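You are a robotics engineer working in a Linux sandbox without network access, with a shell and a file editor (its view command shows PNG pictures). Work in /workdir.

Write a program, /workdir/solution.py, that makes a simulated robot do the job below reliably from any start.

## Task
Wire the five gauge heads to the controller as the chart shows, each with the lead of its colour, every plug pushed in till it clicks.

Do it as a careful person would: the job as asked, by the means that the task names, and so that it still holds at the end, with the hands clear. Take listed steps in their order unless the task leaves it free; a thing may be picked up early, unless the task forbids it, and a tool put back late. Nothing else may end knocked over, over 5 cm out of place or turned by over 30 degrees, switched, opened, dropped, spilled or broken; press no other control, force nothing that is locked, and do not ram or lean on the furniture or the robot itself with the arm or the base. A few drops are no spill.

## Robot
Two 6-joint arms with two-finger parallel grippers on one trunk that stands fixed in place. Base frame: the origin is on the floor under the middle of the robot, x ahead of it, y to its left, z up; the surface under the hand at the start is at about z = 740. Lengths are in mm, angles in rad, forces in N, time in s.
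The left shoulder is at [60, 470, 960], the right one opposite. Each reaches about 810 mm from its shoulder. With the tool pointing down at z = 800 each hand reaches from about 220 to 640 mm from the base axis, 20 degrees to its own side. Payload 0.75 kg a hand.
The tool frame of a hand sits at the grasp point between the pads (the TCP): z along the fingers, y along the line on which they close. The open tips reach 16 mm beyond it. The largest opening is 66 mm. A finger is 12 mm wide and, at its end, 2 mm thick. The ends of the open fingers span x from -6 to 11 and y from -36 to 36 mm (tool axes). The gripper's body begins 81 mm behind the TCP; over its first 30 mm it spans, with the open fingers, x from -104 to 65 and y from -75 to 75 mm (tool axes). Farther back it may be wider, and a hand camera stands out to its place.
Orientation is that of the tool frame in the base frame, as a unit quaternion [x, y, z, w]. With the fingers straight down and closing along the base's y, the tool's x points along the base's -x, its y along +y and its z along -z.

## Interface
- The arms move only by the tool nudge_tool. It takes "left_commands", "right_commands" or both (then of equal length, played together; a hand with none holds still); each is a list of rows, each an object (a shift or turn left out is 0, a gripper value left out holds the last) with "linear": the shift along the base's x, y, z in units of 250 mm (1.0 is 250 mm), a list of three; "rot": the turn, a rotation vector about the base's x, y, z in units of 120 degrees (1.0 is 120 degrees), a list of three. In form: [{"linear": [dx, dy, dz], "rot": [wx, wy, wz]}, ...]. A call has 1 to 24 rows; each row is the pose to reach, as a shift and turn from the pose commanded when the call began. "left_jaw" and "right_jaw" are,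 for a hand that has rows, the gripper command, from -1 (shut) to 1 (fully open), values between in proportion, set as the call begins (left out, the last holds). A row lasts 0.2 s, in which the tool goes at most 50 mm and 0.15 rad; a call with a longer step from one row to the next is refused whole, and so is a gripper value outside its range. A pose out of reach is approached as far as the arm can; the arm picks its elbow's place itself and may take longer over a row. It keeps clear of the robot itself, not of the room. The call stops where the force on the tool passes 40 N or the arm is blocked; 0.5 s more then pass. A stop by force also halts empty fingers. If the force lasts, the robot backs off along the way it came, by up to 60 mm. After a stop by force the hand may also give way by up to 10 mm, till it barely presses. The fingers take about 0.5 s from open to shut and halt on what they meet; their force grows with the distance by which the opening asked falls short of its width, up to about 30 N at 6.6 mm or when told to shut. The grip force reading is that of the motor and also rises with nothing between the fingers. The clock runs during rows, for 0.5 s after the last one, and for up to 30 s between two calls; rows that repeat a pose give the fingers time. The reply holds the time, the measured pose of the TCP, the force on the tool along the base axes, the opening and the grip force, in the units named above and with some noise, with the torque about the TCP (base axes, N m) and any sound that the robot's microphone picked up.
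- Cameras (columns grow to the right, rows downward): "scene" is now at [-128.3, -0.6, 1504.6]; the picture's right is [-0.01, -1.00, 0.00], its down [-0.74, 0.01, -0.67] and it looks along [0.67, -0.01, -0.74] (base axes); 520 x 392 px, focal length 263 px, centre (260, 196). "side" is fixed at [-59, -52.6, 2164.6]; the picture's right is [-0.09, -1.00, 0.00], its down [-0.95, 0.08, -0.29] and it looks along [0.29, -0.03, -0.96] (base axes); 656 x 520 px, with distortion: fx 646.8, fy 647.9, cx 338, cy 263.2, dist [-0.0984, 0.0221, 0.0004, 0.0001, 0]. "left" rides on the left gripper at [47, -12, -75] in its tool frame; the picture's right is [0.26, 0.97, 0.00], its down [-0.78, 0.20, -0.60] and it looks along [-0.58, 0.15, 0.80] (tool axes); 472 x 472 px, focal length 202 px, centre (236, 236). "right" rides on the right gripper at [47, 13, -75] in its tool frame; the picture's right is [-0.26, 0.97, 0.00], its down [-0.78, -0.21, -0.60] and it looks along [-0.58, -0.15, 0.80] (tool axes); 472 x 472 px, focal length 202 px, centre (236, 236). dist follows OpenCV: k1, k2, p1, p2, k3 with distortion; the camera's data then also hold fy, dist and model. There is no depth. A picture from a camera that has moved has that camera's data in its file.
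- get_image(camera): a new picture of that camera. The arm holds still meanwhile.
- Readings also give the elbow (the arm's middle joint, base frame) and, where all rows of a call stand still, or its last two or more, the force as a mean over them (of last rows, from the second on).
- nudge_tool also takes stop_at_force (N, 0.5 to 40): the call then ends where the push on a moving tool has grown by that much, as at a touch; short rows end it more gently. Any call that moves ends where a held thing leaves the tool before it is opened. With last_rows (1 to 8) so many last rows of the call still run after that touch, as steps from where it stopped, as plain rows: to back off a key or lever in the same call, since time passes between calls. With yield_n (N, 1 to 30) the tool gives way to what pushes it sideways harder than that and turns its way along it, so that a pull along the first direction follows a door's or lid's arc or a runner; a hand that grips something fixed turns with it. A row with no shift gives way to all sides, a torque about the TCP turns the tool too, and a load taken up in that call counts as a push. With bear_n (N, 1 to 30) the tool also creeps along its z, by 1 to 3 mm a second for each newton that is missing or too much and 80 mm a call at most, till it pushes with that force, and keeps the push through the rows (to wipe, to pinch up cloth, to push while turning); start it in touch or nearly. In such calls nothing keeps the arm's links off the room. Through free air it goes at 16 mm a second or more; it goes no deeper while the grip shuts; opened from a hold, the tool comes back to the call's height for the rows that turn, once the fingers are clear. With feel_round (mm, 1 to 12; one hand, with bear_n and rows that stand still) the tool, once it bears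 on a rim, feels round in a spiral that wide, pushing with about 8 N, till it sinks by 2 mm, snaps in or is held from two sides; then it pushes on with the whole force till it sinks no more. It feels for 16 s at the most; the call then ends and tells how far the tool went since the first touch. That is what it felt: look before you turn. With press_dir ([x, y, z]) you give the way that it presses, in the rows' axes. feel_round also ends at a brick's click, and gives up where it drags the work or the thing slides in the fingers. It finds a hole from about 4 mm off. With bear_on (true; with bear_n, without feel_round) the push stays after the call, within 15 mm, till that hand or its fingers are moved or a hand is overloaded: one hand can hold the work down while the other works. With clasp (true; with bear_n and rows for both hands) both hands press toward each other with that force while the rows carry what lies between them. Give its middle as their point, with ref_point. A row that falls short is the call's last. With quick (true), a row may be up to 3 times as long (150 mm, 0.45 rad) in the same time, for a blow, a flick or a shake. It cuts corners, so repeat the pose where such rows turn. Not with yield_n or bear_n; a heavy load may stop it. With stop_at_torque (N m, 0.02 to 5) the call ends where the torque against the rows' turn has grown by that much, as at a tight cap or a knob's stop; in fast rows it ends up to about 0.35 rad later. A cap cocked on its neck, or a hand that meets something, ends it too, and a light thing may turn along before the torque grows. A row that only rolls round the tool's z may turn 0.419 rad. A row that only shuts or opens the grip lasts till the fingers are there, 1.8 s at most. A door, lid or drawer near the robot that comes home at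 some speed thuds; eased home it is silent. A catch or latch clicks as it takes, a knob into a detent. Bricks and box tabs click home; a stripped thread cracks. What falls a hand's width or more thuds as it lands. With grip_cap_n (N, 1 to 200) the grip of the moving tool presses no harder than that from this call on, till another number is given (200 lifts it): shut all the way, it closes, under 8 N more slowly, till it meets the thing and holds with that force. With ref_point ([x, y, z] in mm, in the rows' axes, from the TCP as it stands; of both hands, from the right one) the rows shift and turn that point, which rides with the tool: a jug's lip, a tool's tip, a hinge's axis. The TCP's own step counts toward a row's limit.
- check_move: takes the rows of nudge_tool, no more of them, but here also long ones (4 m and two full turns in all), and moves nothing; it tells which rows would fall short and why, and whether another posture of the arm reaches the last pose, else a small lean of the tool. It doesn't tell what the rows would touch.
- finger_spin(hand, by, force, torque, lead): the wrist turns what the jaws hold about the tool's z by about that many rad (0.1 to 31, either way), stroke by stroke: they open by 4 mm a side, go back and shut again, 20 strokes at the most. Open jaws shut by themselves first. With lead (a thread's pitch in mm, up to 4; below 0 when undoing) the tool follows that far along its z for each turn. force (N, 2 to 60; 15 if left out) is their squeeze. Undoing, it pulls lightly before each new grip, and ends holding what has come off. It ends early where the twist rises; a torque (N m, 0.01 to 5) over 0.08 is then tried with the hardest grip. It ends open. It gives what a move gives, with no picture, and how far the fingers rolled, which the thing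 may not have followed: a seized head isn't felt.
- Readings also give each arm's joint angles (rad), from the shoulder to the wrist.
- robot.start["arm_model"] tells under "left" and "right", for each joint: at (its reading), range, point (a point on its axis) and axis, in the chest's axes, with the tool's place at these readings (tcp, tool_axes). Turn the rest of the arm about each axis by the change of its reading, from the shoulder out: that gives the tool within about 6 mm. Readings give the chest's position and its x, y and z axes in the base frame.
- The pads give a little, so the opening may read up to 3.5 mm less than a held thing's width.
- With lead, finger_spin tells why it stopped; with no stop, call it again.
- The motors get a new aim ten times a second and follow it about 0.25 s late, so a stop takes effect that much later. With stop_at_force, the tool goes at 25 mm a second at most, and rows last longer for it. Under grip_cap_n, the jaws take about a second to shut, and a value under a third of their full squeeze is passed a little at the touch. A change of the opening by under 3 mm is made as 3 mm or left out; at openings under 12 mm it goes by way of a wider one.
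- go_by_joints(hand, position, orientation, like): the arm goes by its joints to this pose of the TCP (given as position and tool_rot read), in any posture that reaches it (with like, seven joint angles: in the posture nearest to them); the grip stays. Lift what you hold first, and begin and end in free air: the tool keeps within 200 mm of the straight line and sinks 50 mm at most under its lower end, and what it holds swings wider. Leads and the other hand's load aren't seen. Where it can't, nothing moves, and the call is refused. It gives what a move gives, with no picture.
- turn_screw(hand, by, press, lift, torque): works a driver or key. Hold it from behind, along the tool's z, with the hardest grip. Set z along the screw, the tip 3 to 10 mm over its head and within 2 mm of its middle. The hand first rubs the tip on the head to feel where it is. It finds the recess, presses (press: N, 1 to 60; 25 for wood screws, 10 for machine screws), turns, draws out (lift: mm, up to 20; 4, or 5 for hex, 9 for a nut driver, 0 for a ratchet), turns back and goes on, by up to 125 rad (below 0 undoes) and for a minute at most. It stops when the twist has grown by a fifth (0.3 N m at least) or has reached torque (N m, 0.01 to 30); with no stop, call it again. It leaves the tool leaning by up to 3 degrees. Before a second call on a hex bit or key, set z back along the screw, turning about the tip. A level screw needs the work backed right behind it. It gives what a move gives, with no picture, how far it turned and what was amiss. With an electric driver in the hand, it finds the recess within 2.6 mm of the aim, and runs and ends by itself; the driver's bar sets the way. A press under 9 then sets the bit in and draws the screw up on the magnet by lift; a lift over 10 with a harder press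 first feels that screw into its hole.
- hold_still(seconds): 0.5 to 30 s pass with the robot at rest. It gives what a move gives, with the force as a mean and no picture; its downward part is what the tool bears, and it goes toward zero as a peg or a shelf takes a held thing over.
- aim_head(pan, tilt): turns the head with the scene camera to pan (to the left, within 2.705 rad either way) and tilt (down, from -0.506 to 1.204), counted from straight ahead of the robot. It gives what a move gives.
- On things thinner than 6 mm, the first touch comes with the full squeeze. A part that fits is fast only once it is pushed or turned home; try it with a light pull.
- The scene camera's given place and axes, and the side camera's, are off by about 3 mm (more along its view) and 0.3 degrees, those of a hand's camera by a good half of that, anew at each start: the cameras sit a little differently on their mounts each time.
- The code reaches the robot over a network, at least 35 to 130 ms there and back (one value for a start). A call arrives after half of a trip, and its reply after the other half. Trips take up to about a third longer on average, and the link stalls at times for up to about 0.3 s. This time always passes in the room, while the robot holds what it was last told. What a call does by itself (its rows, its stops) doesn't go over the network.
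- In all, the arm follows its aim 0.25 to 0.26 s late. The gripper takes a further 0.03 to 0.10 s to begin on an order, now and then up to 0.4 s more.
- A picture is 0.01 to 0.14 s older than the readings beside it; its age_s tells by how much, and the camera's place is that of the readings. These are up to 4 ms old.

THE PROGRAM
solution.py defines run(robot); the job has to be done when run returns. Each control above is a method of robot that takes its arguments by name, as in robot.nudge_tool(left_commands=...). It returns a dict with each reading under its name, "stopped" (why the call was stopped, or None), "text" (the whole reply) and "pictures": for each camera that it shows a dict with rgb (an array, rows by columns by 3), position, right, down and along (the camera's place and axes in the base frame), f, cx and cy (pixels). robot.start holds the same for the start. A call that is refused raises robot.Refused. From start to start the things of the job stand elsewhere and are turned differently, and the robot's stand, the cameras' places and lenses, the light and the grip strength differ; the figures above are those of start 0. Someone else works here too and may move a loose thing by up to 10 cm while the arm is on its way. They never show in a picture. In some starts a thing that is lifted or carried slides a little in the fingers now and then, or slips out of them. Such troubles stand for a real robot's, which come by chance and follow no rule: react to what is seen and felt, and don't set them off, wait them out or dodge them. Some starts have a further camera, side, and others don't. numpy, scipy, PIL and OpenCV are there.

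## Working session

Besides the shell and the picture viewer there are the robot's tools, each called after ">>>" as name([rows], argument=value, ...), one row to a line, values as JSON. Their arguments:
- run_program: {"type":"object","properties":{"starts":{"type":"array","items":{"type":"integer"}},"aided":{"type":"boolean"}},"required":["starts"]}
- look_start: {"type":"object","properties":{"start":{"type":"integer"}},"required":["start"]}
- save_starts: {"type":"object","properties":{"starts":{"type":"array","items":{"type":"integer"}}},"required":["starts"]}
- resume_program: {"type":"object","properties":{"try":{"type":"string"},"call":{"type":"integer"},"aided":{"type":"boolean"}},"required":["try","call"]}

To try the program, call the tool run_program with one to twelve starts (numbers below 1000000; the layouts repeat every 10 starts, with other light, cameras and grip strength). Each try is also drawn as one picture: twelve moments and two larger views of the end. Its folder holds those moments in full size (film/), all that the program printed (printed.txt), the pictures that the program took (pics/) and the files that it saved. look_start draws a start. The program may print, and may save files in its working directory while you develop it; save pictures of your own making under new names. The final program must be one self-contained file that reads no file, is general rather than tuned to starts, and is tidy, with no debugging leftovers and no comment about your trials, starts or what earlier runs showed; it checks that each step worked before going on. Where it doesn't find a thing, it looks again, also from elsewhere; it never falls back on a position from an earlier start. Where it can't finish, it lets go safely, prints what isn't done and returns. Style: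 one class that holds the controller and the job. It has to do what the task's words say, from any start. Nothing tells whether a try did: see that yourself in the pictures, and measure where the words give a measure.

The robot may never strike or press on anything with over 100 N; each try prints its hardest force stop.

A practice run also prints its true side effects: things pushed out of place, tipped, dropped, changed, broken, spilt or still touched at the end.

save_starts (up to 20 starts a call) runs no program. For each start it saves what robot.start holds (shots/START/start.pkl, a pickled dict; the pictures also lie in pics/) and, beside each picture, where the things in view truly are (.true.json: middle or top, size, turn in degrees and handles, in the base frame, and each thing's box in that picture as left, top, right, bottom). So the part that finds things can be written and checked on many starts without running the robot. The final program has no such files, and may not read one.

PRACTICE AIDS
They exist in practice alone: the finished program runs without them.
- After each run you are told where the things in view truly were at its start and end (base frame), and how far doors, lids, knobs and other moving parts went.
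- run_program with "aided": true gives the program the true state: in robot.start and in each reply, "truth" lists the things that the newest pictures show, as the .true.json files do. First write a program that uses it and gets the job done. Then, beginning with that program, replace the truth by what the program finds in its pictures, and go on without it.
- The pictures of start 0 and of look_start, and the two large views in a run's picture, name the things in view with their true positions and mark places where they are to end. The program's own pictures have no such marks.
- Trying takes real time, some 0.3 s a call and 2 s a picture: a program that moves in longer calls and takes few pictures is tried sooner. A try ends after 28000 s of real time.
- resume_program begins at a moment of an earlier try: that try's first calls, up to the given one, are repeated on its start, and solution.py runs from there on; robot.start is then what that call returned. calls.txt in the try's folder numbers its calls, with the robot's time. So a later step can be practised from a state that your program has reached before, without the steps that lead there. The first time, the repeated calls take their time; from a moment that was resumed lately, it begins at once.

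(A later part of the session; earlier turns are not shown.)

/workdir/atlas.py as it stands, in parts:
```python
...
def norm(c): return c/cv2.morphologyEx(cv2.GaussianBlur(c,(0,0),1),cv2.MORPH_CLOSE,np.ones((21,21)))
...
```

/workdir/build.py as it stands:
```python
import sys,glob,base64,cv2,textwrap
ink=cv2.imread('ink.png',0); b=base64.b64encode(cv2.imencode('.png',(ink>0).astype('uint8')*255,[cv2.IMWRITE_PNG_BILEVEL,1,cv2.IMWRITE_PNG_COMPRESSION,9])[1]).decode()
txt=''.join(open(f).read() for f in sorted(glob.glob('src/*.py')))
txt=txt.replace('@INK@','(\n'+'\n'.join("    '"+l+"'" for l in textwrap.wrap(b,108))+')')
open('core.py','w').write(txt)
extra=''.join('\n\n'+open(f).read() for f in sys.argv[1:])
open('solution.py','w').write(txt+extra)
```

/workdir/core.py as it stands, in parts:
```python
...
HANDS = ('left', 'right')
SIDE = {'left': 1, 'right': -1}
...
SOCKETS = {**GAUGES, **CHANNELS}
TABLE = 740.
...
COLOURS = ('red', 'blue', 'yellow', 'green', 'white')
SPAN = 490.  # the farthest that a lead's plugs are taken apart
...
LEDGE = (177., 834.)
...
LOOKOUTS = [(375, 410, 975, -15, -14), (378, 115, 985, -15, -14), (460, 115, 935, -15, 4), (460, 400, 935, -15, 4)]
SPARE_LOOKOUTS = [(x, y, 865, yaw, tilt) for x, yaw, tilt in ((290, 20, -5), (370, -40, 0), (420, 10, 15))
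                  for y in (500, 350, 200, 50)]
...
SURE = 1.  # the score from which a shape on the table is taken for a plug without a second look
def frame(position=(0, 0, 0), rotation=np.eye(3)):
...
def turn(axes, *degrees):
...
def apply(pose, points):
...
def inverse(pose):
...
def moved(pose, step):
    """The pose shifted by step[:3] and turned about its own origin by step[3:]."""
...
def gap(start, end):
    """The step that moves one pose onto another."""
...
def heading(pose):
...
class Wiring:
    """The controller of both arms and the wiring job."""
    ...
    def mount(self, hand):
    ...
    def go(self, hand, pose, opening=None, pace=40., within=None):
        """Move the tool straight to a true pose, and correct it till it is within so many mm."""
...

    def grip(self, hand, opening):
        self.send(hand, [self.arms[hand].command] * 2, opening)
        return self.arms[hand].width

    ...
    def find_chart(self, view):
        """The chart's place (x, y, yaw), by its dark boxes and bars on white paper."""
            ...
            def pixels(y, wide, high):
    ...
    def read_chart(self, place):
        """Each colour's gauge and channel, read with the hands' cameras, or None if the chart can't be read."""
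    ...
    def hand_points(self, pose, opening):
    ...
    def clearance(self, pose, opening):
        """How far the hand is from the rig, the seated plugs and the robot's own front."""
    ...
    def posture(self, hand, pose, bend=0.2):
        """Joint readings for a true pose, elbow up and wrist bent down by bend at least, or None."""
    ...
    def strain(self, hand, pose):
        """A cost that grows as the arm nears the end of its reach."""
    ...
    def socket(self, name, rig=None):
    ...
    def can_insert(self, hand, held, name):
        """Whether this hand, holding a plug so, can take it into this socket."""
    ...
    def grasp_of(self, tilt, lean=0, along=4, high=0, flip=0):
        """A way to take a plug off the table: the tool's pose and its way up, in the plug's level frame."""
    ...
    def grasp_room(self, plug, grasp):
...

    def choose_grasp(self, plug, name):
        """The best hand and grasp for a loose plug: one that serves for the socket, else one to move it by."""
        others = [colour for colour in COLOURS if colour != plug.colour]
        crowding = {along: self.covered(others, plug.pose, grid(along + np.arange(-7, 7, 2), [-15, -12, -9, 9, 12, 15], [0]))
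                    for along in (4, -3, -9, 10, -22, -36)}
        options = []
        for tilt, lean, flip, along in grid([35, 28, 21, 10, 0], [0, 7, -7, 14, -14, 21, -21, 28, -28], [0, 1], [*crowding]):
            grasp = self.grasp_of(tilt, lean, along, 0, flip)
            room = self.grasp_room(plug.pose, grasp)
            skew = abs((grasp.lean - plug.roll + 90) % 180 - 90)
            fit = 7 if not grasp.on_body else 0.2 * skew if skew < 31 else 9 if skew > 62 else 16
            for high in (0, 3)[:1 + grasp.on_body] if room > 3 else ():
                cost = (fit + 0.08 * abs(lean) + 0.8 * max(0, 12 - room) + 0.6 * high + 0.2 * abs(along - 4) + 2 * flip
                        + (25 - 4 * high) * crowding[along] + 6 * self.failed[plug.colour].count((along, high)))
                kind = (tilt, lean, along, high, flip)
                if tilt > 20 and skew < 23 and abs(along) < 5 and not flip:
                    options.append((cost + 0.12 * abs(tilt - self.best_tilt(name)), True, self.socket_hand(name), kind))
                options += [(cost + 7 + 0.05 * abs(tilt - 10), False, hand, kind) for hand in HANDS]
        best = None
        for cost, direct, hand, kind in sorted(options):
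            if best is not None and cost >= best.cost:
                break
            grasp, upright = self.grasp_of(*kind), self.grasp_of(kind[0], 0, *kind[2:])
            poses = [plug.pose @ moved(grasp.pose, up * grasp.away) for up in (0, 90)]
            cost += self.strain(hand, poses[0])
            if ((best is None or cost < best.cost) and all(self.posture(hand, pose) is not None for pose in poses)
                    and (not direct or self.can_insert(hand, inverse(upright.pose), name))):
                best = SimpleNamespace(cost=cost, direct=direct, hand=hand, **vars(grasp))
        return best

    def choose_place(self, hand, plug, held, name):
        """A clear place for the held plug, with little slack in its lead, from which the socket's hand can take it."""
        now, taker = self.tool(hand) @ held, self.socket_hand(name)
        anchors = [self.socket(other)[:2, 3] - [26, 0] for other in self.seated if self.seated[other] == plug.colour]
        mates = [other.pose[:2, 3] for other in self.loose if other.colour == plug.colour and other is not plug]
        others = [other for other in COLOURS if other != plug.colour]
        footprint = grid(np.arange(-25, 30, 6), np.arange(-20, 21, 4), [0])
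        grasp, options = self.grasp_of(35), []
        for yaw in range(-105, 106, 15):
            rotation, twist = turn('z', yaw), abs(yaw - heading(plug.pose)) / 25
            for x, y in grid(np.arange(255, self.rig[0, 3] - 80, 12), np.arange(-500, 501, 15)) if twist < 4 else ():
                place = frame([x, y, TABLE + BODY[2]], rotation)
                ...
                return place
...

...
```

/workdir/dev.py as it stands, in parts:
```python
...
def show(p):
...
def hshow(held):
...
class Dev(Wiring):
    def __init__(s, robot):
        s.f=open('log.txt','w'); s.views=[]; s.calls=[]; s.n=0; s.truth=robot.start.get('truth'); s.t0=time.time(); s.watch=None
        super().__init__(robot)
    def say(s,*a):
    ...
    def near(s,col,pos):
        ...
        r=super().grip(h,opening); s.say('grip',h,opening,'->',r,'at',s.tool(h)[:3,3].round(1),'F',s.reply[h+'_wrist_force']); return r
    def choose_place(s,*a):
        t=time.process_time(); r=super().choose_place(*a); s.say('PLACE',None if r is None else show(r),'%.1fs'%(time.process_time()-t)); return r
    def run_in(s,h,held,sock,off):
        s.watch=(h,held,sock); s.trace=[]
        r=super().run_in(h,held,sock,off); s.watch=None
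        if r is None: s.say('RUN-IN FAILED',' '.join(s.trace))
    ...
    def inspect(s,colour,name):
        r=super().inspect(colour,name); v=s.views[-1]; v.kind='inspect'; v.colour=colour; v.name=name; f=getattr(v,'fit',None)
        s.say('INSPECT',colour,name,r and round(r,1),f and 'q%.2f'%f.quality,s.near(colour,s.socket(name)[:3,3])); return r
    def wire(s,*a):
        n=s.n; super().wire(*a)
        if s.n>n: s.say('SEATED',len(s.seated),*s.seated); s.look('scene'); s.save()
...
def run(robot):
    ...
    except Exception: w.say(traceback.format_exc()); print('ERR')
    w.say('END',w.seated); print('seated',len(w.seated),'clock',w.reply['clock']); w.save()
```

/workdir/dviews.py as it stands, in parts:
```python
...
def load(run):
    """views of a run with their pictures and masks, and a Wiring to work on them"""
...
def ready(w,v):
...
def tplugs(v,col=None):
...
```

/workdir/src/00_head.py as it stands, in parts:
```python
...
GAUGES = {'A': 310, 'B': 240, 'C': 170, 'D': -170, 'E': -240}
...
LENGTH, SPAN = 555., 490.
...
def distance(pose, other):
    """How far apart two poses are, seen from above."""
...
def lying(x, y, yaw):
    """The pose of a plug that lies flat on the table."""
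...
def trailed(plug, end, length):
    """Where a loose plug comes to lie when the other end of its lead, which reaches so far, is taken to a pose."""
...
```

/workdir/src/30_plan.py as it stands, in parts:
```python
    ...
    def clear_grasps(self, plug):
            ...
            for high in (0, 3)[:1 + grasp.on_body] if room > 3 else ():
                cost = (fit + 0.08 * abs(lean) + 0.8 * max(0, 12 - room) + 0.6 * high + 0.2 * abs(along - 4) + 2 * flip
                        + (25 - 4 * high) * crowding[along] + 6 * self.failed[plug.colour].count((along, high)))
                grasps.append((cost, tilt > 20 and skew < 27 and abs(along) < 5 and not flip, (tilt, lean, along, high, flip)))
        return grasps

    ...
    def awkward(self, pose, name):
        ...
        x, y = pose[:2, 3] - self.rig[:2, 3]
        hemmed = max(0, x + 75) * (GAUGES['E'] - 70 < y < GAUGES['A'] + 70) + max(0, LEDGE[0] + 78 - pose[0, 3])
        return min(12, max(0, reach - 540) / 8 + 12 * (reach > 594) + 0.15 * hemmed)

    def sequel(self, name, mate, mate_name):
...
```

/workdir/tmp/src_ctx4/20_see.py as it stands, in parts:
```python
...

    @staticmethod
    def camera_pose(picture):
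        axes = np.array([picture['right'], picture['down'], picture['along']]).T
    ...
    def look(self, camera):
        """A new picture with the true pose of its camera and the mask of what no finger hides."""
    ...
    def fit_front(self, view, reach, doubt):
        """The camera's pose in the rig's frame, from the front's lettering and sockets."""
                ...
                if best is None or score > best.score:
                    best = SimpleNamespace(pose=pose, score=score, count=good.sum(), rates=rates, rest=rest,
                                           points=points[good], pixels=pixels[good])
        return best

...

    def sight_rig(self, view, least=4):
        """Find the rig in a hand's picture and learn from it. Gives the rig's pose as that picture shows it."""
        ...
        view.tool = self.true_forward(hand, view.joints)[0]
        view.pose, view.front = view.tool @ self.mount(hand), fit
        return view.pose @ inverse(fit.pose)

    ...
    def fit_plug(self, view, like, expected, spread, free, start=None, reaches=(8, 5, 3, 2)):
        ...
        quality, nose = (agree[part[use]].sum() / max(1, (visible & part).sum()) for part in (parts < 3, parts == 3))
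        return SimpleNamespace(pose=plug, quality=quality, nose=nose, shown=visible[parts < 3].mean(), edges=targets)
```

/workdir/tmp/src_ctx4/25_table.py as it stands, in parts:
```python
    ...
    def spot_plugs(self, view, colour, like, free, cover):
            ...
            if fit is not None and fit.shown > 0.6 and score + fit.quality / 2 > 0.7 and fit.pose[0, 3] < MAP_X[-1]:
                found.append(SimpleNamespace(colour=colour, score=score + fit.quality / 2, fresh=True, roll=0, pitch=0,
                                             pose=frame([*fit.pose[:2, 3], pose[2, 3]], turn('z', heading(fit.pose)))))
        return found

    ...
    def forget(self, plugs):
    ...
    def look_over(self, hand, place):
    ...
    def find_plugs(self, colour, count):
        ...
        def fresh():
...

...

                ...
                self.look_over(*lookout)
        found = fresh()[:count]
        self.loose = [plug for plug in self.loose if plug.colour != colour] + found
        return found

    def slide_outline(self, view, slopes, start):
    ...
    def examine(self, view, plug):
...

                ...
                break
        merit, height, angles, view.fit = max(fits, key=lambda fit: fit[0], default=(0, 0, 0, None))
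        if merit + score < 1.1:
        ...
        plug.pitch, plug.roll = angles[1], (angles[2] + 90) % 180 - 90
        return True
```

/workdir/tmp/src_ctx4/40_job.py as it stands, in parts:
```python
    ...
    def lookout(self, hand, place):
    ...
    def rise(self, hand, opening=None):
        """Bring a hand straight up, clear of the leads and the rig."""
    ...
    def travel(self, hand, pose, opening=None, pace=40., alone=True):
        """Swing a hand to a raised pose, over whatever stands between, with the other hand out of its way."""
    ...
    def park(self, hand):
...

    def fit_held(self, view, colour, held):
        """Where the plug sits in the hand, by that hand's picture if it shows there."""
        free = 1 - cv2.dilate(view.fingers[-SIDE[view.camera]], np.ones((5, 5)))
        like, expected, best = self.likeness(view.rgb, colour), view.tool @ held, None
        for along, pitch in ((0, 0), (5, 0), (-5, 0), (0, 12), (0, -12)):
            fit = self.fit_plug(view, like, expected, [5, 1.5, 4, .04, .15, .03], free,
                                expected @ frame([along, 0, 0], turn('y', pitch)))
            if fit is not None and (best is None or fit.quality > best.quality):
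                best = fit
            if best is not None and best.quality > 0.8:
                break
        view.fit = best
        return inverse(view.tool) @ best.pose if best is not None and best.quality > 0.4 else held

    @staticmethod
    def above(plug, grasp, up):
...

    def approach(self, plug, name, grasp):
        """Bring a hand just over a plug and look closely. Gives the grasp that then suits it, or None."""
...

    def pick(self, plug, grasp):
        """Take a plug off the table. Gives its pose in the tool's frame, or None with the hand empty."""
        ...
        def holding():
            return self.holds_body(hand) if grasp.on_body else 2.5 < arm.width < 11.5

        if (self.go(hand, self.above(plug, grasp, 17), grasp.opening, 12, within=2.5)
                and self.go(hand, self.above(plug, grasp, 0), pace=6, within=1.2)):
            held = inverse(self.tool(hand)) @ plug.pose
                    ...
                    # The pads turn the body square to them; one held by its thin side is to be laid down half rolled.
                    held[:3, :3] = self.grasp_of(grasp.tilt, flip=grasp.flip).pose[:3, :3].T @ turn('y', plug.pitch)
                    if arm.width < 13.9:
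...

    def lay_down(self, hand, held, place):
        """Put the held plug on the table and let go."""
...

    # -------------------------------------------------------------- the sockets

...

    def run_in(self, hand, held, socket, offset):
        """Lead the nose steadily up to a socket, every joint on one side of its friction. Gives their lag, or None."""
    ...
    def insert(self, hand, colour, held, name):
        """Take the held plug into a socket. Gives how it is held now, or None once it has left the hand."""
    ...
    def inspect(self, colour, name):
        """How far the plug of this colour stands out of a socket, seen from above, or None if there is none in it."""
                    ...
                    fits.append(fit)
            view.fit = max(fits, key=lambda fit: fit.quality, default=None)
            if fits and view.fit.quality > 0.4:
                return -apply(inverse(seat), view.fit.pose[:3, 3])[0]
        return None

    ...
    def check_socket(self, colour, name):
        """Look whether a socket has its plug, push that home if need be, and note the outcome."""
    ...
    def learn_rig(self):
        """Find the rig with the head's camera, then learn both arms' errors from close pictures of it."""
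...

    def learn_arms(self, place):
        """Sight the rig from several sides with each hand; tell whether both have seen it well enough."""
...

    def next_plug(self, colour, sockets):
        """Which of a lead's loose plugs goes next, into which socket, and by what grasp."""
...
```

```bash
cd /workdir; cat > ed.py <<'E'
def sub(path, old, new):
    path='src/'+path if not path.startswith(('src/','dev')) else path
    t=open(path).read(); assert t.count(old)==1,(path,old[:60],t.count(old)); open(path,'w').write(t.replace(old,new))
def cut(path, start, end, new):
    path='src/'+path if not path.startswith(('src/','dev')) else path
    t=open(path).read(); a=t.index(start); b=t.index(end,a) if end else len(t); open(path,'w').write(t[:a]+new+t[b:])
E
python - <<'E'
from ed import *
J='40_job.py'
cut(J,'    def fit_held(','    @staticmethod\n    def above','''    def fit_held(self, view, colour, held):
        """Where the plug sits in the hand, by that hand's picture if it shows there."""
        free = 1 - cv2.dilate(view.fingers[-SIDE[view.camera]], np.ones((5, 5)))
        shade, expected = self.shade(view.rgb, colour), view.tool @ held
        merit, best = 0.45, expected
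        for along, pitch in ((0, 0), (-5, 0), (5, 0), (0, 12), (0, -12), (-10, 0), (10, 0), (-15, 0)):
            fit = self.fit_plug(view, shade, expected, [8, 1.5, 4, .04, .15, .03], free,
                                expected @ frame([along, 0, 0], turn('y', pitch)))
            if fit is not None and fit.quality + 0.15 * fit.nose > merit:
                merit, best = fit.quality + 0.15 * fit.nose, fit.pose
            if merit > 0.95:
                break
        return inverse(view.tool) @ best

''')
cut(J,'    def approach(','    def pick(','''    def approach(self, plug, grasp):
        """Bring a hand just over a plug and look closely; tell whether the plug is there."""
        hand = grasp.hand
        return (self.travel(hand, self.above(plug, grasp, 90), 44) and self.go(hand, self.above(plug, grasp, 42), pace=25)
                and self.examine(self.look(hand), plug))

''')
sub(J,"else 2.5 < arm.width < 11.5","else 1.2 < arm.width < 11.5")
sub(J,"""        if (self.go(hand, self.above(plug, grasp, 17), grasp.opening, 12, within=2.5)
""","""        if (self.grasp_room(plug.pose, grasp) > 2.5
                and self.go(hand, self.above(plug, grasp, 17), grasp.opening, 12, within=2.5)
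""")
sub(J,"held[:3, :3] = self.grasp_of(grasp.tilt, flip=grasp.flip).pose[:3, :3].T @ turn('y', plug.pitch)","held[:3, :3] = grasp.held[:3, :3] @ turn('y', plug.pitch)")
cut(J,'    def lay_down(','    # -------------------------------------------------------------- the sockets','''    def lay_down(self, plug, hand, held):
        """Put the held plug on the table, at the best place or else about where it lay, and let go."""
        self.rise(hand)
        x, y = plug.pose[:2, 3]
        places = (self.choose_place(plug, hand, self.arms[hand].joints, held)[1],
                  lying(np.clip(x, LEDGE[0] + 85, self.rig[0, 3] - 95), y, heading(plug.pose)))
        for place in (place for place in places if place is not None):
            pose = place @ inverse(held)
            pose[2, 3] += max(1, TABLE + 2.5 - self.hand_points(pose, 28)[:, 2].min())
            if self.travel(hand, moved(pose, [0, 0, 65]), pace=25) and self.go(hand, moved(pose, [0, 0, 12]), pace=20):
                self.go(hand, pose, pace=6, within=2)
                self.laid[plug.colour].append(place)
                plug.pose = place
                break
        self.grip(hand, 30)

''')
sub(J,"""            view.fit = max(fits, key=lambda fit: fit.quality, default=None)
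            if fits and view.fit.quality > 0.4:
                return -apply(inverse(seat), view.fit.pose[:3, 3])[0]
""","""            fit = max(fits, key=lambda fit: fit.quality, default=None)
            if fits and fit.quality > 0.4:
                return -apply(inverse(seat), fit.pose[:3, 3])[0]
""")
cut(J,'    def next_plug(',None,'''    def wire(self, colour, sockets, lay_out=False):
        """Plug both ends of a lead in, as far as that can be done now; or only lay it out ready for that."""
        for _ in range(4 if lay_out else 14):
            empty = [name for name in sockets if name not in self.seated]
            step = self.next_step(colour, empty) if empty else None
            if step is None or lay_out and step[1].direct:
                return
            plug, grasp = step
            roll, examined = plug.roll, plug.examined
            there = self.approach(plug, grasp)
            if there and not examined and (abs(plug.roll - roll) > 14 or self.grasp_room(plug.pose, grasp) < 3):
                self.go(grasp.hand, self.above(plug, grasp, 90), pace=25)
                continue
            held = self.pick(plug, grasp) if there else None
            if held is None:
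                self.failed[colour].append(grasp.kind)
            else:
                self.deliver(plug, grasp, held)
            for hand in HANDS:
                self.rise(hand)
            for other in self.loose:
                other.fresh = False

    def deliver(self, plug, grasp, held):
        """Put the held plug into its socket, or else lay it where it can be taken better."""
        hand, arm = grasp.hand, self.arms[grasp.hand]
        if (grasp.direct or plug.mate is None) and 14 < arm.width < 16 and self.can_insert(hand, held, plug.socket):
            held = self.insert(hand, plug.colour, held, plug.socket)
        elif grasp.direct:
            self.failed[plug.colour].append(grasp.kind)
        if held is None:
            self.forget([plug])
            self.failed[plug.colour].clear()
            self.laid[plug.colour].clear()
            if plug.socket not in self.seated:
                self.check_socket(plug.colour, plug.socket)
        elif arm.width > 1.2:
            self.lay_down(plug, hand, held)
        if plug.mate is not None and held is None:
            plug.mate.pose = trailed(plug.mate.pose, self.socket(plug.socket), SPAN)
        elif plug.mate is not None:
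            plug.mate.pose = trailed(plug.mate.pose, plug.pose, LENGTH)

    def urgency(self, colour):
        """How near the rig a lead has a loose plug, which the loops of wired leads would cover."""
        return max((plug.pose[0, 3] - max(0, abs(plug.pose[1, 3] - self.rig[1, 3] - 35) - 310) for plug in self.loose
                    if plug.colour == colour and plug.score > SURE), default=0)

    def wire_all(self, chart):
        """Lay the leads out and wire them, then check every socket and make good what is amiss."""
        for hand in HANDS:
            for place in LOOKOUTS[1:] + LOOKOUTS[:1]:
                self.look_over(hand, place)
        for colour in sorted(chart, key=self.urgency):
            self.wire(colour, chart[colour], lay_out=True)
        for _ in range(3):
            waiting = list(chart)
            while waiting:
                colour = max(waiting, key=self.urgency)
                waiting.remove(colour)
                self.wire(colour, chart[colour])
            for _, name, colour in sorted((SOCKETS[name], name, colour) for colour in chart for name in chart[colour]):
                self.check_socket(colour, name)
            if len(self.seated) == len(SOCKETS):
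                break

    def let_go(self, hand):
        """Set down whatever a hand still holds, and take the hand clear."""
        if self.arms[hand].width < 18.5:
            tool = self.tool(hand)
            low = moved(tool, [0, 0, TABLE + 4 - self.hand_points(tool, 28)[:, 2].min()])
            if self.clearance(low, 28) > 20:
                self.go(hand, low, pace=15)
            self.grip(hand, 28)
        self.park(hand)

    def do_job(self):
        scene = self.learn_rig()
        if scene is None:
            print('The gauge heads and their controller were not found.')
            return
        place = self.find_chart(scene)
        chart = self.read_chart(self.rig[:2, 3] + [220, 0] if place is None else place)
        if chart is None:
            print('The chart could not be read.')
            return
        self.wire_all(chart)

    def run(self):
        try:
            self.do_job()
        except Exception as error:
            print(f'The job was broken off: {error!r}')
        for hand in HANDS if self.rig is not None else ():
            self.let_go(hand)
        missing = [name for name in SOCKETS if name not in self.seated]
        print(f'Not done: no plug is home in {", ".join(missing)}.' if missing else 'All ten plugs are home.')


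def run(robot):
    Wiring(robot).run()
''')
T='25_table.py'
sub(T,"""                found.append(SimpleNamespace(colour=colour, score=score + fit.quality / 2, fresh=True, roll=0, pitch=0,
                                             pose=frame([*fit.pose[:2, 3], pose[2, 3]], turn('z', heading(fit.pose)))))
""","""                found.append(SimpleNamespace(colour=colour, score=score + fit.quality / 2, fresh=True, examined=False,
                                             pose=lying(*fit.pose[:2, 3], heading(fit.pose)), roll=0, pitch=0))
""")
sub(T,"""        found = fresh()[:count]
""","""        found = fresh()[:count]
        for plug in found:
            plug.score = max(plug.score, SURE + 0.01)
""")
cut(T,"        merit, height, angles, view.fit =","        return True\n","""        merit, height, angles, fit = max(fits, key=lambda fit: fit[0], default=(0, 0, 0, None))
        if merit + score < 1.1:
            return False
        plug.pose = moved(lying(*fit.pose[:2, 3], angles[0]), [0, 0, np.clip(0.8 * height - 1.5, 0, 25)])
        plug.pitch, plug.roll, plug.examined = angles[1], (angles[2] + 90) % 180 - 90, True
""")
S='20_see.py'
sub(S,"view.pose, view.front = view.tool @ self.mount(hand), fit","view.pose = view.tool @ self.mount(hand)")
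sub(S,", shown=visible[parts < 3].mean(), edges=targets)",", shown=visible[parts < 3].mean())")
sub(S,"""count=good.sum(), rates=rates, rest=rest,
                                           points=points[good], pixels=pixels[good])""","count=good.sum(), rates=rates, rest=rest)")
D='dev.py'
cut(D,"    def sight_rig(","    def learn_arms",'''    def fit_front(s,view,*a):
        view.front=super().fit_front(view,*a); return view.front
    def fit_plug(s,view,*a,**k):
        f=super().fit_plug(view,*a,**k)
        if f is not None: s.fits.append(f)
        return f
    def bestfit(s,view,pose):
        view.fit=min(s.fits,key=lambda f:np.linalg.norm(f.pose[:2,3]-pose[:2,3]),default=None); return view.fit
    def sight_rig(s,view,least=4):
        before=inverse(s.rig)@view.pose
        r=super().sight_rig(view,least)
        if r is None: s.say('rig NOT seen',view.camera)
        else:
            g=gap(before,view.front.pose); s.say('rig',view.camera,'n',view.front.count,'jump',g[:3],np.degrees(g[3:]),'misfit %.1f'%s.sightings[-1].misfit,'loc-glob',(r[:3,3]-s.rig[:3,3]))
        return r
''')
cut(D,"    def choose_grasp(","    def grip(",'''    def gtxt(s,g): return None if g is None else f"{g.hand} {'direct' if g.direct else 'move'} tilt {g.tilt} lean {g.lean} along {g.kind[0]} high {g.kind[1]} flip {g.flip} cost {g.cost:.1f}"
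    def choose_grasp(s,p,*a):
        g=super().choose_grasp(p,*a)
        if g: s.say('  option',p.socket,p.pose[:3,3].round(),'%.0f roll %.0f'%(heading(p.pose),p.roll),s.gtxt(g))
        return g
    def next_step(s,colour,sockets):
        r=super().next_step(colour,sockets); s.say('PLAN',colour,r and f"{r[0].socket} ({r[0].pose[0,3]:.0f},{r[0].pose[1,3]:.0f},{heading(r[0].pose):.0f} r{r[0].roll:.0f}) "+s.gtxt(r[1])); return r
    def examine(s,view,plug):
        s.fits=[]; view.kind='close'; view.colour=plug.colour; view.expected=plug.pose.copy(); r=super().examine(view,plug); f=s.bestfit(view,plug.pose)
        s.say('close',r,None if f is None else 'q%.2f '%f.quality+show(f.pose),'truth',s.near(plug.colour,plug.pose[:3,3])); return r
    def fit_held(s,view,colour,held):
        s.fits=[]; view.kind='held'; view.colour=colour; view.expected=view.tool@held; r=super().fit_held(view,colour,held); f=s.bestfit(view,view.tool@r)
        s.say('held',None if f is None else 'q%.2f '%f.quality+hshow(r),'w',s.arms[view.camera].width); return r
''')
cut(D,"    def choose_place(","    def run_in",'''    def choose_place(s,*a):
        t=time.process_time(); r=super().choose_place(*a); s.say('  place',None if r[1] is None else show(r[1]),'cost %.1f %.1fs'%(r[0],time.process_time()-t)); return r
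    def lay_down(s,plug,*a):
        super().lay_down(plug,*a); s.say('LAID',plug.colour,show(plug.pose)); s.look('scene')
''')
sub(D,"r=super().inspect(colour,name); v=s.views[-1]; v.kind='inspect'; v.colour=colour; v.name=name; f=getattr(v,'fit',None)","s.fits=[]; r=super().inspect(colour,name); v=s.views[-1]; v.kind='inspect'; v.colour=colour; v.name=name; f=v.fit=max(s.fits,key=lambda f:f.quality,default=None)")
sub(D,"""    def wire(s,*a):
        n=s.n; super().wire(*a)""","""    def do_job(s):
        try: super().do_job()
        except Exception: s.say(traceback.format_exc()); raise
    def wire(s,*a,**k):
        n=s.n; super().wire(*a,**k)""")
sub(D,"s.watch=None\n        super().__init__","s.watch=None; s.fits=[]\n        super().__init__")
sub(D,"print('seated',len(w.seated),'clock',w.reply['clock']); ","")
E
python build.py dev.py
cat > t36.py <<'E'
from tools import *
from core import *
import time,sys
np.set_printoptions(precision=2,suppress=True,linewidth=200)
class R: pass
RY=[-110,-58,-60,-160,-58,-58,-12,-111,-58,42]
chart = {'red': ('A', 'CH2'), 'blue': ('B', 'CH4'), 'yellow': ('C', 'CH1'), 'green': ('D', 'CH5'), 'white': ('E', 'CH3')}
def P(p): return f"({p[0,3]:.0f},{p[1,3]:.0f},{heading(p):.0f})"
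for s in map(int,sys.argv[1:]):
    r=R(); r.start=pickle.load(open(f'shots/{s}/start.pkl','rb')); w=Wiring(r); w.rig=frame([516,RY[s],795])
    T={}
    for c in('side','scene','left','right'):
        t=json.load(open(f'shots/{s}/pics/000_{c}.true.json')); t=t if isinstance(t,list) else t.get('things',t.get('truth'))
        for a in t:
            if 'plug' in a['name']: T[a['name'].split()[0],tuple(a['centre'])]=a['yaw']
    if s==0:
        for h in HANDS: print([int(w.posture(h,w.lookout(h,p),.1) is not None) for p in LOOKOUTS+SPARE_LOOKOUTS])
    w.loose=[SimpleNamespace(colour=k,pose=frame([c[0],c[1],747],turn('z',y+90))@frame([-2.6,0,0]),roll=0,pitch=0,fresh=True,score=1.2) for (k,c),y in T.items()]
    w.look_over=lambda *a:None
    for col in COLOURS:
        out=f'L{s} {col[0]}:'; t=time.time()
        for k in range(6):
            empty=[n for n in chart[col] if n not in w.seated]
            if not empty: break
            st=w.next_step(col,empty)
            if st is None: out+=' NONE'; break
            p,g=st; out+=f" | {P(p.pose)} {g.hand[0]} t{g.tilt} l{g.lean} a{g.kind[0]}{'F' if g.flip else ''} c{g.cost:.0f}"
            if g.direct:
                w.seated[p.socket]=col; w.forget([p]); out+=f' >{p.socket}'
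                if p.mate: out+=' d%.0f'%distance(p.mate.pose,w.socket(p.socket)); p.mate.pose=trailed(p.mate.pose,w.socket(p.socket),SPAN)
            else:
                c,pl=w.choose_place(p,g.hand,g.joints,g.held); out+=f' MOVE{P(pl)} {c:.1f}'; p.pose=pl; w.laid[col].append(pl)
                if p.mate: p.mate.pose=trailed(p.mate.pose,pl,LENGTH)
        print(out,'%.0fs'%(time.time()-t),flush=True)
E
(python t36.py 0 1 2 3 4 > tmp/a.txt 2>&1 &  python t36.py 5 6 7 8 9 > tmp/b.txt 2>&1; wait); cat tmp/a.txt tmp/b.txt
```

```text
[1, 1, 1, 1, 1, 1, 1, 1, 1, 1, 1, 1, 1, 1, 1, 1, 1, 1, 1, 1]
[1, 1, 1, 1, 1, 1, 1, 1, 1, 1, 1, 1, 1, 1, 1, 1, 1, 1, 1, 1]
L0 r: | (351,41,100) l t10 l0 a4 c0 MOVE(340,180,90) 1.1 | (340,180,90) l t28 l0 a4 c0 >A d575 | (440,-284,-99) r t28 l14 a4 c5 >CH2 3s
L0 b: | (224,129,93) l t21 l21 a4 c8 >B d607 | (304,-312,-116) r t35 l0 a4 c0 >CH4 2s
L0 y: | (237,-248,-136) r t35 l7 a4 c3 MOVE(340,100,75) 8.8 | (340,100,75) l t35 l0 a4 c0 >C d485 | (522,-424,-71) r t10 l21 a4 c6 MOVE(400,-400,-90) 1.6 | (400,-400,-90) r t35 l0 a4 c0 >CH1 5s
L0 g: | (456,-292,-86) r t10 l7 a4 c2 MOVE(280,-620,-90) 2.0 | (387,-75,79) r t28 l0 a4 c0 >CH5 d487 | (280,-620,-90) r t28 l0 a4 c0 >D 4s
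L0 w: | (288,-251,-90) r t21 l0 a4 c0 >E d686 | (352,112,110) r t35 l0 a4 c2 >CH3 3s
L1 r: | (351,115,103) l t28 l0 a4 c0 >A d681 | (457,-234,-97) r t28 l14 a4 c5 >CH2 2s
L1 b: | (306,95,75) l t35 l0 a4 c0 >B d655 | (378,-288,-106) r t35 l0 a4 c0 >CH4 2s
L1 y: | (445,128,99) l t10 l-7 a4 c2 MOVE(300,500,90) 2.3 | (438,-38,-76) l t35 l7 a4 c2 >CH1 d521 | (313,472,114) l t35 l0 a4 c0 >C 5s
L1 g: | (357,-277,-91) r t10 l0 a4 c0 MOVE(400,-620,-90) 1.4 | (407,-65,89) r t35 l0 a4 c0 >CH5 d492 | (400,-618,-104) r t28 l0 a4 c0 >D 4s
L1 w: | (310,-204,-88) r t10 l0 a4 c0 MOVE(400,-420,-76) 1.3 | (400,-420,-76) r t21 l0 a4 c0 >E d485 | (268,119,104) r t35 l0 a4 c0 >CH3 4s
L2 r: | (343,136,91) l t28 l0 a4 c0 >A d679 | (397,-225,-104) r t35 l0 a4 c0 >CH2 2s
L2 b: | (205,175,94) l t21 l21 a4 c10 >B d614 | (300,-260,-116) r t35 l0 a4 c0 >CH4 2s
L2 y: | (429,155,95) l t0 l0 a4 c2 MOVE(360,500,90) 1.8 | (431,-50,-83) l t35 l7 a4 c2 >CH1 d501 | (363,490,108) l t35 l0 a4 c0 >C 5s
L2 g: | (370,-290,-85) r t10 l0 a4 c0 MOVE(400,-620,-87) 1.4 | (370,-66,93) r t35 l0 a4 c0 >CH5 d490 | (400,-620,-87) r t28 l0 a4 c0 >D 5s
L2 w: | (289,138,90) r t35 l0 a4 c0 >CH3 d416 | (291,-409,-90) r t21 l0 a4 c0 >E 3s
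L3 r: | (492,-3,84) l t0 l-28 a4 c9 MOVE(400,180,90) 1.1 | (400,180,90) l t35 l0 a4 c0 >A d532 | (435,-333,-100) r t28 l7 a4 c3 >CH2 4s
L3 b: | (245,87,93) l t35 l14 a4 c4 >B d590 | (317,-368,-114) r t28 l0 a4 c0 >CH4 2s
L3 y: | (456,109,86) l t28 l-21 a4 c14 >C d457 | (416,-436,-94) r t35 l0 a4 c0 >CH1 2s
L3 g: | (393,-358,-83) r t10 l0 a4 c0 MOVE(340,-440,-89) 0.6 | (340,-440,-89) r t21 l0 a4 c0 >D d483 | (328,115,91) r t28 l0 a4 c0 >CH5 5s
L3 w: | (290,-314,-94) r t10 l0 a4 c0 MOVE(360,-480,-90) 1.0 | (360,-480,-90) r t21 l0 a4 c0 >E d489 | (396,74,86) r t28 l0 a4 c1 >CH3 5s
L4 r: | (345,294,89) l t28 l0 a4 c0 >A d538 | (348,-208,-110) r t35 l0 a4 c0 >CH2 2s
L4 b: | (282,142,79) l t35 l0 a4 c0 >B d641 | (298,-257,-116) r t35 l0 a4 c0 >CH4 2s
L4 y: | (395,141,95) l t10 l0 a4 c0 MOVE(380,500,89) 1.6 | (372,-55,-91) l t35 l0 a4 c0 >CH1 d493 | (381,497,106) l t35 l0 a4 c0 >C 5s
L4 g: | (474,-241,-83) r t21 l7 a4 c3 MOVE(420,-620,-89) 1.7 | (413,-65,91) r t35 l0 a4 c0 >CH5 d488 | (420,-620,-89) r t28 l0 a4 c0 >D 4s
L4 w: | (265,-236,-94) r t10 l0 a4 c0 MOVE(300,-440,-86) 1.1 | (300,-440,-86) r t21 l0 a4 c0 >E d485 | (259,113,94) r t35 l7 a4 c2 >CH3 5s
L5 r: | (357,172,92) l t28 l0 a4 c0 >A d643 | (408,-226,-103) r t35 l0 a4 c0 >CH2 2s
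L5 b: | (263,184,93) l t35 l0 a4 c0 >B d587 | (327,-270,-113) r t35 l0 a4 c0 >CH4 2s
L5 y: | (467,318,92) l t0 l0 a4 c0 MOVE(300,500,90) 1.5 | (440,-37,-75) l t35 l7 a4 c3 >CH1 d521 | (313,472,114) l t35 l0 a4 c0 >C 4s
L5 g: | (396,-250,-92) r t10 l0 a4 c0 MOVE(400,-620,-90) 1.6 | (408,-65,89) r t35 l0 a4 c0 >CH5 d492 | (400,-618,-104) r t28 l0 a4 c0 >D 4s
L5 w: | (267,-265,-118) r t10 l0 a4 c0 MOVE(300,-500,-90) 1.8 | (333,54,87) r t35 l0 a4 c0 >CH3 d492 | (301,-498,-116) r t21 l0 a4 c0 >E 5s
L6 r: | (337,386,91) l t10 l0 a4 c0 MOVE(320,480,90) 0.5 | (346,-74,-87) l t35 l0 a4 c0 >CH2 d491 | (320,479,114) l t21 l0 a4 c0 >A 3s
L6 b: | (222,220,90) l t21 l21 a4 c7 >B d613 | (306,-215,-115) r t35 l0 a4 c0 >CH4 2s
L6 y: | (437,174,96) l t10 l-7 a4 c2 MOVE(360,540,90) 1.9 | (436,-10,-82) l t35 l7 a4 c2 >CH1 d493 | (361,537,108) l t35 l0 a4 c0 >C 4s
L6 g: | (407,-299,-95) r t10 l0 a4 c0 MOVE(320,-560,-90) 1.6 | (440,-18,77) r t35 l-7 a4 c3 >CH5 d504 | (325,-547,-113) r t35 l0 a4 c0 >D 4s
L6 w: | (214,-263,-80) r t0 l-14 a4 c5 MOVE(280,-440,-89) 1.0 | (267,115,91) r t35 l0 a4 c0 >CH3 d489 | (280,-440,-89) r t28 l0 a4 c0 >E 5s
L7 r: | (309,132,104) l t28 l0 a4 c0 >A d632 | (394,-276,-104) r t35 l0 a4 c0 >CH2 2s
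L7 b: | (361,295,80) l t35 l0 a4 c0 >B d451 | (253,-237,-88) r t35 l-14 a4 c4 >CH4 2s
L7 y: | (393,137,108) l t10 l0 a4 c0 MOVE(280,340,90) 5.3 | (459,-185,-71) r t35 l21 a4 c9 >CH1 d436 | (280,340,90) l t35 l0 a4 c0 >C 4s
L7 g: | (405,-286,-94) r t10 l0 a4 c0 MOVE(280,-620,-90) 1.9 | (380,-74,80) r t28 l0 a4 c0 >CH5 d486 | (280,-620,-90) r t28 l0 a4 c0 >D 5s
L7 w: | (320,-280,-92) r t21 l0 a4 c0 >E d650 | (331,103,112) r t35 l0 a4 c1 >CH3 3s
L8 r: | (470,203,89) l t28 l-14 a4 c4 >A d603 | (370,-216,-107) r t35 l0 a4 c0 >CH2 2s
L8 b: | (306,191,84) l t35 l0 a4 c0 >B d592 | (299,-257,-116) r t35 l0 a4 c0 >CH4 2s
L8 y: | (420,322,90) l t10 l0 a4 c0 MOVE(420,520,90) 0.8 | (425,-35,-90) l t35 l0 a4 c0 >CH1 d503 | (423,507,101) l t35 l0 a4 c0 >C 4s
L8 g: | (356,-219,-91) r t10 l0 a4 c0 MOVE(340,-600,-90) 1.6 | (348,-45,89) r t35 l0 a4 c0 >CH5 d491 | (340,-599,-111) r t28 l0 a4 c0 >D 5s
L8 w: | (291,-322,-95) r t10 l0 a4 c0 MOVE(280,-440,-89) 0.7 | (280,-440,-89) r t21 l0 a4 c0 >E d481 | (269,115,91) r t35 l0 a4 c0 >CH3 5s
L9 r: | (338,-113,-91) l t35 l0 a4 c0 >CH2 d390 | (345,434,87) l t21 l0 a4 c0 >A 2s
L9 b: | (207,318,92) l t21 l21 a4 c9 >B d588 | (274,-144,-120) r t35 l-14 a4 c4 >CH4 2s
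L9 y: | (451,375,94) l t21 l0 a4F c3 MOVE(320,582,90) 1.5 | (440,40,-77) l t35 l7 a4 c2 >CH1 d496 | (323,576,113) l t28 l0 a4 c0 >C 4s
L9 g: | (369,-199,-89) r t10 l0 a4 c0 MOVE(340,-498,-90) 1.3 | (351,57,89) r t35 l0 a4 c0 >CH5 d489 | (340,-498,-90) r t35 l0 a4 c0 >D 5s
L9 w: | (288,-127,-84) r t28 l0 a4 c0 >E d679 | (310,246,115) l t35 l0 a4 c0 >CH3 2s
```

```bash
cd /workdir; cat > t37.py <<'E'
import sys,core
from core import *
og=Wiring.choose_grasp; op=Wiring.choose_place
def cg(s,p,gs,h,d):
    g=og(s,p,gs,h,d)
    if p.colour==COL: print('   ',p.socket,h,d,g and (g.tilt,g.lean,g.kind,g.flip,round(g.cost,1),round(s.grasp_room(p.pose,g),1),round(s.strain(h,p.pose@g.pose),1)))
    return g
def cp(s,p,*a):
    r=op(s,p,*a)
    if p.colour==COL: print('      place',round(r[0],1),r[1] is not None and (r[1][:2,3],round(heading(r[1]))))
    return r
COL=sys.argv.pop(1); Wiring.choose_grasp=cg; Wiring.choose_place=cp
exec(open('t36.py').read())
E
python t37.py yellow 3 7 | grep -v "^L. [rbgw]"; python - <<'E'
import pickle
s=pickle.load(open('/workdir/shots/0/start.pkl','rb')); print(s['arm_model']['left']['range'])
E
```

```text
    CH1 right True (np.int64(35), np.int64(0), (np.int64(4), 0), np.int64(0), np.float64(0.0), np.float64(19.6), 0.0)
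    C left True (np.int64(28), np.int64(-21), (np.int64(4), 0), np.int64(0), np.float64(13.6), np.float64(3.5), np.float64(0.0))
    CH1 left False None
    C left False (np.int64(10), np.int64(-28), (np.int64(4), 0), np.int64(0), np.float64(8.0), np.float64(11.8), 0.0)
    CH1 right False (np.int64(10), np.int64(0), (np.int64(4), 0), np.int64(0), np.float64(0.0), np.float64(22.0), 0.0)
      place 12.5 (array([ 400., -480.]), -90)
    C right False (np.int64(35), np.int64(-28), (np.int64(-9), 0), np.int64(0), np.float64(12.4), np.float64(11.1), 0.0)
    CH1 right True (np.int64(35), np.int64(0), (np.int64(4), 0), np.int64(0), np.float64(0.0), np.float64(19.6), 0.0)
    CH1 left False None
    CH1 right False (np.int64(10), np.int64(0), (np.int64(4), 0), np.int64(0), np.float64(0.0), np.float64(22.0), 0.0)
L3 y: | (456,109,86) l t28 l-21 a4 c14 >C d457 | (416,-436,-94) r t35 l0 a4 c0 >CH1 2s
    CH1 right True None
    C left True (np.int64(28), np.int64(0), (np.int64(4), 0), np.int64(0), np.float64(1.3), np.float64(18.8), np.float64(0.4))
    CH1 left False None
    C left False (np.int64(10), np.int64(0), (np.int64(4), 0), np.int64(0), np.float64(0.0), np.float64(26.4), 0.0)
      place 5.3 (array([280., 340.]), 90)
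    CH1 right False (np.int64(10), np.int64(21), (np.int64(10), 0), np.int64(1), np.float64(11.2), np.float64(9.4), 0.0)
    C right False (np.int64(35), np.int64(-21), (np.int64(4), 0), np.int64(0), np.float64(8.1), np.float64(47.6), np.float64(0.9))
      place 13.7 (array([280., 140.]), 90)
      place 5.3 (array([280., 340.]), 90)
    CH1 right True (np.int64(35), np.int64(21), (np.int64(4), 0), np.int64(0), np.float64(9.2), np.float64(7.8), 0.0)
    C left True (np.int64(35), np.int64(0), (np.int64(4), 0), np.int64(0), np.float64(0.0), np.float64(27.0), 0.0)
    CH1 left False None
    C left False (np.int64(10), np.int64(0), (np.int64(4), 0), np.int64(0), np.float64(0.0), np.float64(27.0), 0.0)
      place 4.4 (array([360., 360.]), 90)
    CH1 right False (np.int64(10), np.int64(14), (np.int64(4), 0), np.int64(1), np.float64(7.2), np.float64(10.4), 0.0)
    C right False None
    C left True (np.int64(35), np.int64(0), (np.int64(4), 0), np.int64(0), np.float64(0.0), np.float64(27.0), 0.0)
    C left False (np.int64(10), np.int64(0), (np.int64(4), 0), np.int64(0), np.float64(0.0), np.float64(27.0), 0.0)
    C right False None
L7 y: | (393,137,108) l t10 l0 a4 c0 MOVE(280,340,90) 5.3 | (459,-185,-71) r t35 l21 a4 c9 >CH1 d436 | (280,340,90) l t35 l0 a4 c0 >C 4s
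[[-3.05433, 3.05433], [-1.81514, 1.22173], [0.0, 0.0], [0.03491, 3.10669], [-3.05433, 3.05433], [-1.8326, 2.19911], [-3.05433, 3.05433]]
```

```bash
cd /workdir; python - <<'E'
from ed import *
P='30_plan.py'
sub(P,"""        hemmed = max(0, x + 75) * (GAUGES['E'] - 70 < y < GAUGES['A'] + 70) + max(0, LEDGE[0] + 78 - pose[0, 3])
        return min(12, max(0, reach - 540) / 8 + 12 * (reach > 594) + 0.15 * hemmed)
""","""        by_rig = max(0, x + 85) * (GAUGES['E'] - 70 < y < GAUGES['A'] + 70)
        by_ledge = max(0, LEDGE[0] + 78 - pose[0, 3])
        return min(12, max(0, reach - 540) / 8 + 12 * (reach > 594) + 0.2 * by_rig + 0.15 * by_ledge)
""")
sub(P,"""                cost = (fit + 0.08 * abs(lean) + 0.8 * max(0, 12 - room) + 0.6 * high + 0.2 * abs(along - 4) + 2 * flip
                        + (25 - 4 * high) * crowding[along] + 6 * self.failed[plug.colour].count((along, high)))
""","""                cost = (fit + 0.08 * abs(lean) + 0.6 * high + 0.2 * abs(along - 4) + 2 * flip
                        + 0.8 * max(0, 12 - room) + 1.5 * max(0, 6 - room) + (25 - 4 * high) * crowding[along]
                        + 6 * self.failed[plug.colour].count((along, high)))
""")
E
python build.py dev.py
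cat > t38.py <<'E'
from dviews import *
import sys,time
np.set_printoptions(precision=1,suppress=True,linewidth=200)
rows=[]
for run in sys.argv[1:]:
    w,V=load(run)
    for v in V:
        if getattr(v,'kind','')!='held' or getattr(v,'fit',None) is None: continue
        ready(w,v); held=inverse(v.tool)@v.expected
        t=time.time(); new=v.tool@w.fit_held(v,v.colour,held); t=time.time()-t
        d=apply(inverse(v.fit.pose),apply(new,[26,0,0]))-[26,0,0]
        tr=sorted(tplugs(v,v.colour),key=lambda a:np.linalg.norm(a[1][:3,3]-new[:3,3]))
        e=lambda p:(apply(inverse(p),tr[0][1][:3,3]) if tr else None)
        rows.append((v.colour,np.abs(d).max(),t))
        if np.abs(d).max()>1: print(run[-3:],v.n,v.colour,'d',d,'oldq %.2f'%v.fit.quality,'old err',e(v.fit.pose),'new err',e(new),'%.1fs'%t)
print(len(rows),np.mean([r[2] for r in rows]),np.percentile([r[1] for r in rows],[50,80,90]))
E
(python t38.py 013_start10{0,2,3,4,5} > tmp/a.txt 2>&1 &  python t38.py 013_start10{6,7,8,9} > tmp/b.txt 2>&1; wait); cat tmp/a.txt tmp/b.txt
```

```text
100 550 white d [-13.3   2.2   6.1] oldq 0.58 old err [-12.5   1.7   0.8] new err [0.3 1.2 0.2] 0.1s
100 555 white d [-7.8  2.1  4.1] oldq 0.56 old err [-10.8  -0.9   1.9] new err [-3.2 -1.4  0.5] 0.1s
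102 638 white d [-2.7 -0.5 -1.8] oldq 0.60 old err [-6.6  2.2 -0.3] new err [-4.   2.3 -0.2] 0.1s
103 403 white d [-0.1 -1.1 -2.7] oldq 0.89 old err [ 0.9  2.3 -1.4] new err [ 0.9  2.7 -0.6] 0.0s
104 764 white d [-1.9 -1.2 -7.9] oldq 0.75 old err [-6.  -4.4 -2.1] new err [-4.4 -4.4 -1.5] 0.0s
104 836 white d [-8.8  0.6  1.5] oldq 0.60 old err [-13.4   2.4   0.4] new err [-4.6  2.2 -0. ] 0.1s
104 840 white d [-0.1 -1.4 -5.1] oldq 0.71 old err [-3.5 -5.4 -1.8] new err [-3.4 -5.  -0.2] 0.1s
104 1361 yellow d [-2.6  0.3  0.1] oldq 0.75 old err [-0.5 -3.3  0.4] new err [ 2.2 -3.8 -1.4] 0.1s
104 1450 yellow d [-5.  -0.5  3.3] oldq 0.54 old err [-12.5  -5.2   5.1] new err [-6.8 -5.3  6.3] 0.1s
105 416 white d [-1.  -0.1 -0.6] oldq 0.95 old err [-6.7 -0.3 -0.6] new err [-5.6 -0.6 -2.1] 0.0s
105 464 white d [-11.6   2.2   4.1] oldq 0.60 old err [-12.7   8.6   2.8] new err [-1.   6.9 -0.6] 0.0s
105 468 white d [-0.2 -1.2 -3.2] oldq 0.84 old err [-6.  -0.1 -0.8] new err [-6.   0.1 -0.3] 0.1s
182 0.036208341409871864 [0.  0.  0.2]
106 604 white d [-0.4 -1.5 -5.4] oldq 0.80 old err [-0.6  3.9 -1.7] new err [-0.6  4.4 -0.3] 0.1s
106 608 white d [-0.2 -1.5 -5.3] oldq 0.88 old err [ 4.6 -0.5 -3.6] new err [ 4.8  0.1 -1.3] 0.0s
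106 650 white d [-16.3   0.5   6.2] oldq 0.77 old err [-15.4  -5.2  -3. ] new err [-0.9 -4.6 -0.1] 0.1s
106 686 white d [-26.9   3.3   9.4] oldq 0.66 old err [-26.9  -1.7  -0.2] new err [-1.8 -4.9 -0.8] 0.1s
106 690 white d [11.1 -2.3 -2.3] oldq 0.56 old err [-27.    2.   -0.1] new err [-38.2   3.4  -0.2] 0.1s
106 693 white d [-7.5  1.1  0.8] oldq 0.60 old err [-25.3   2.3   1.3] new err [-17.8  -0.2  -1.9] 0.1s
106 725 white d [-14.6   2.5   5. ] oldq 0.50 old err [-20.5   1.8   3.3] new err [-5.9 -1.  -1.1] 0.1s
106 728 white d [-8.3  0.5  1.4] oldq 0.62 old err [-4.2 -1.  -1.1] new err [ 4.  -1.1 -1.5] 0.1s
106 818 white d [-0.5 -0.5 -1.8] oldq 0.89 old err [ 0.8 -4.1 -1.5] new err [ 1.4 -4.  -1.2] 0.1s
107 549 white d [-10.4   0.9   2.4] oldq 0.63 old err [-15.   -4.3   1.8] new err [-4.7 -4.2  2. ] 0.1s
107 553 white d [-0.  -1.1 -4.3] oldq 0.75 old err [ 2.7 -5.6 -1.4] new err [ 2.7 -5.1  0.6] 0.1s
107 596 white d [-4.   0.5  0.6] oldq 0.94 old err [-6.8 -4.8  0.2] new err [-2.8 -5.5 -0.7] 0.0s
109 1050 white d [ 0.4 -0.   5.5] oldq 0.23 old err [-0.1 -4.4  1.7] new err [-0.8 -4.  -1.4] 0.1s
152 0.04141343894757723 [0.  0.1 0.7]
```

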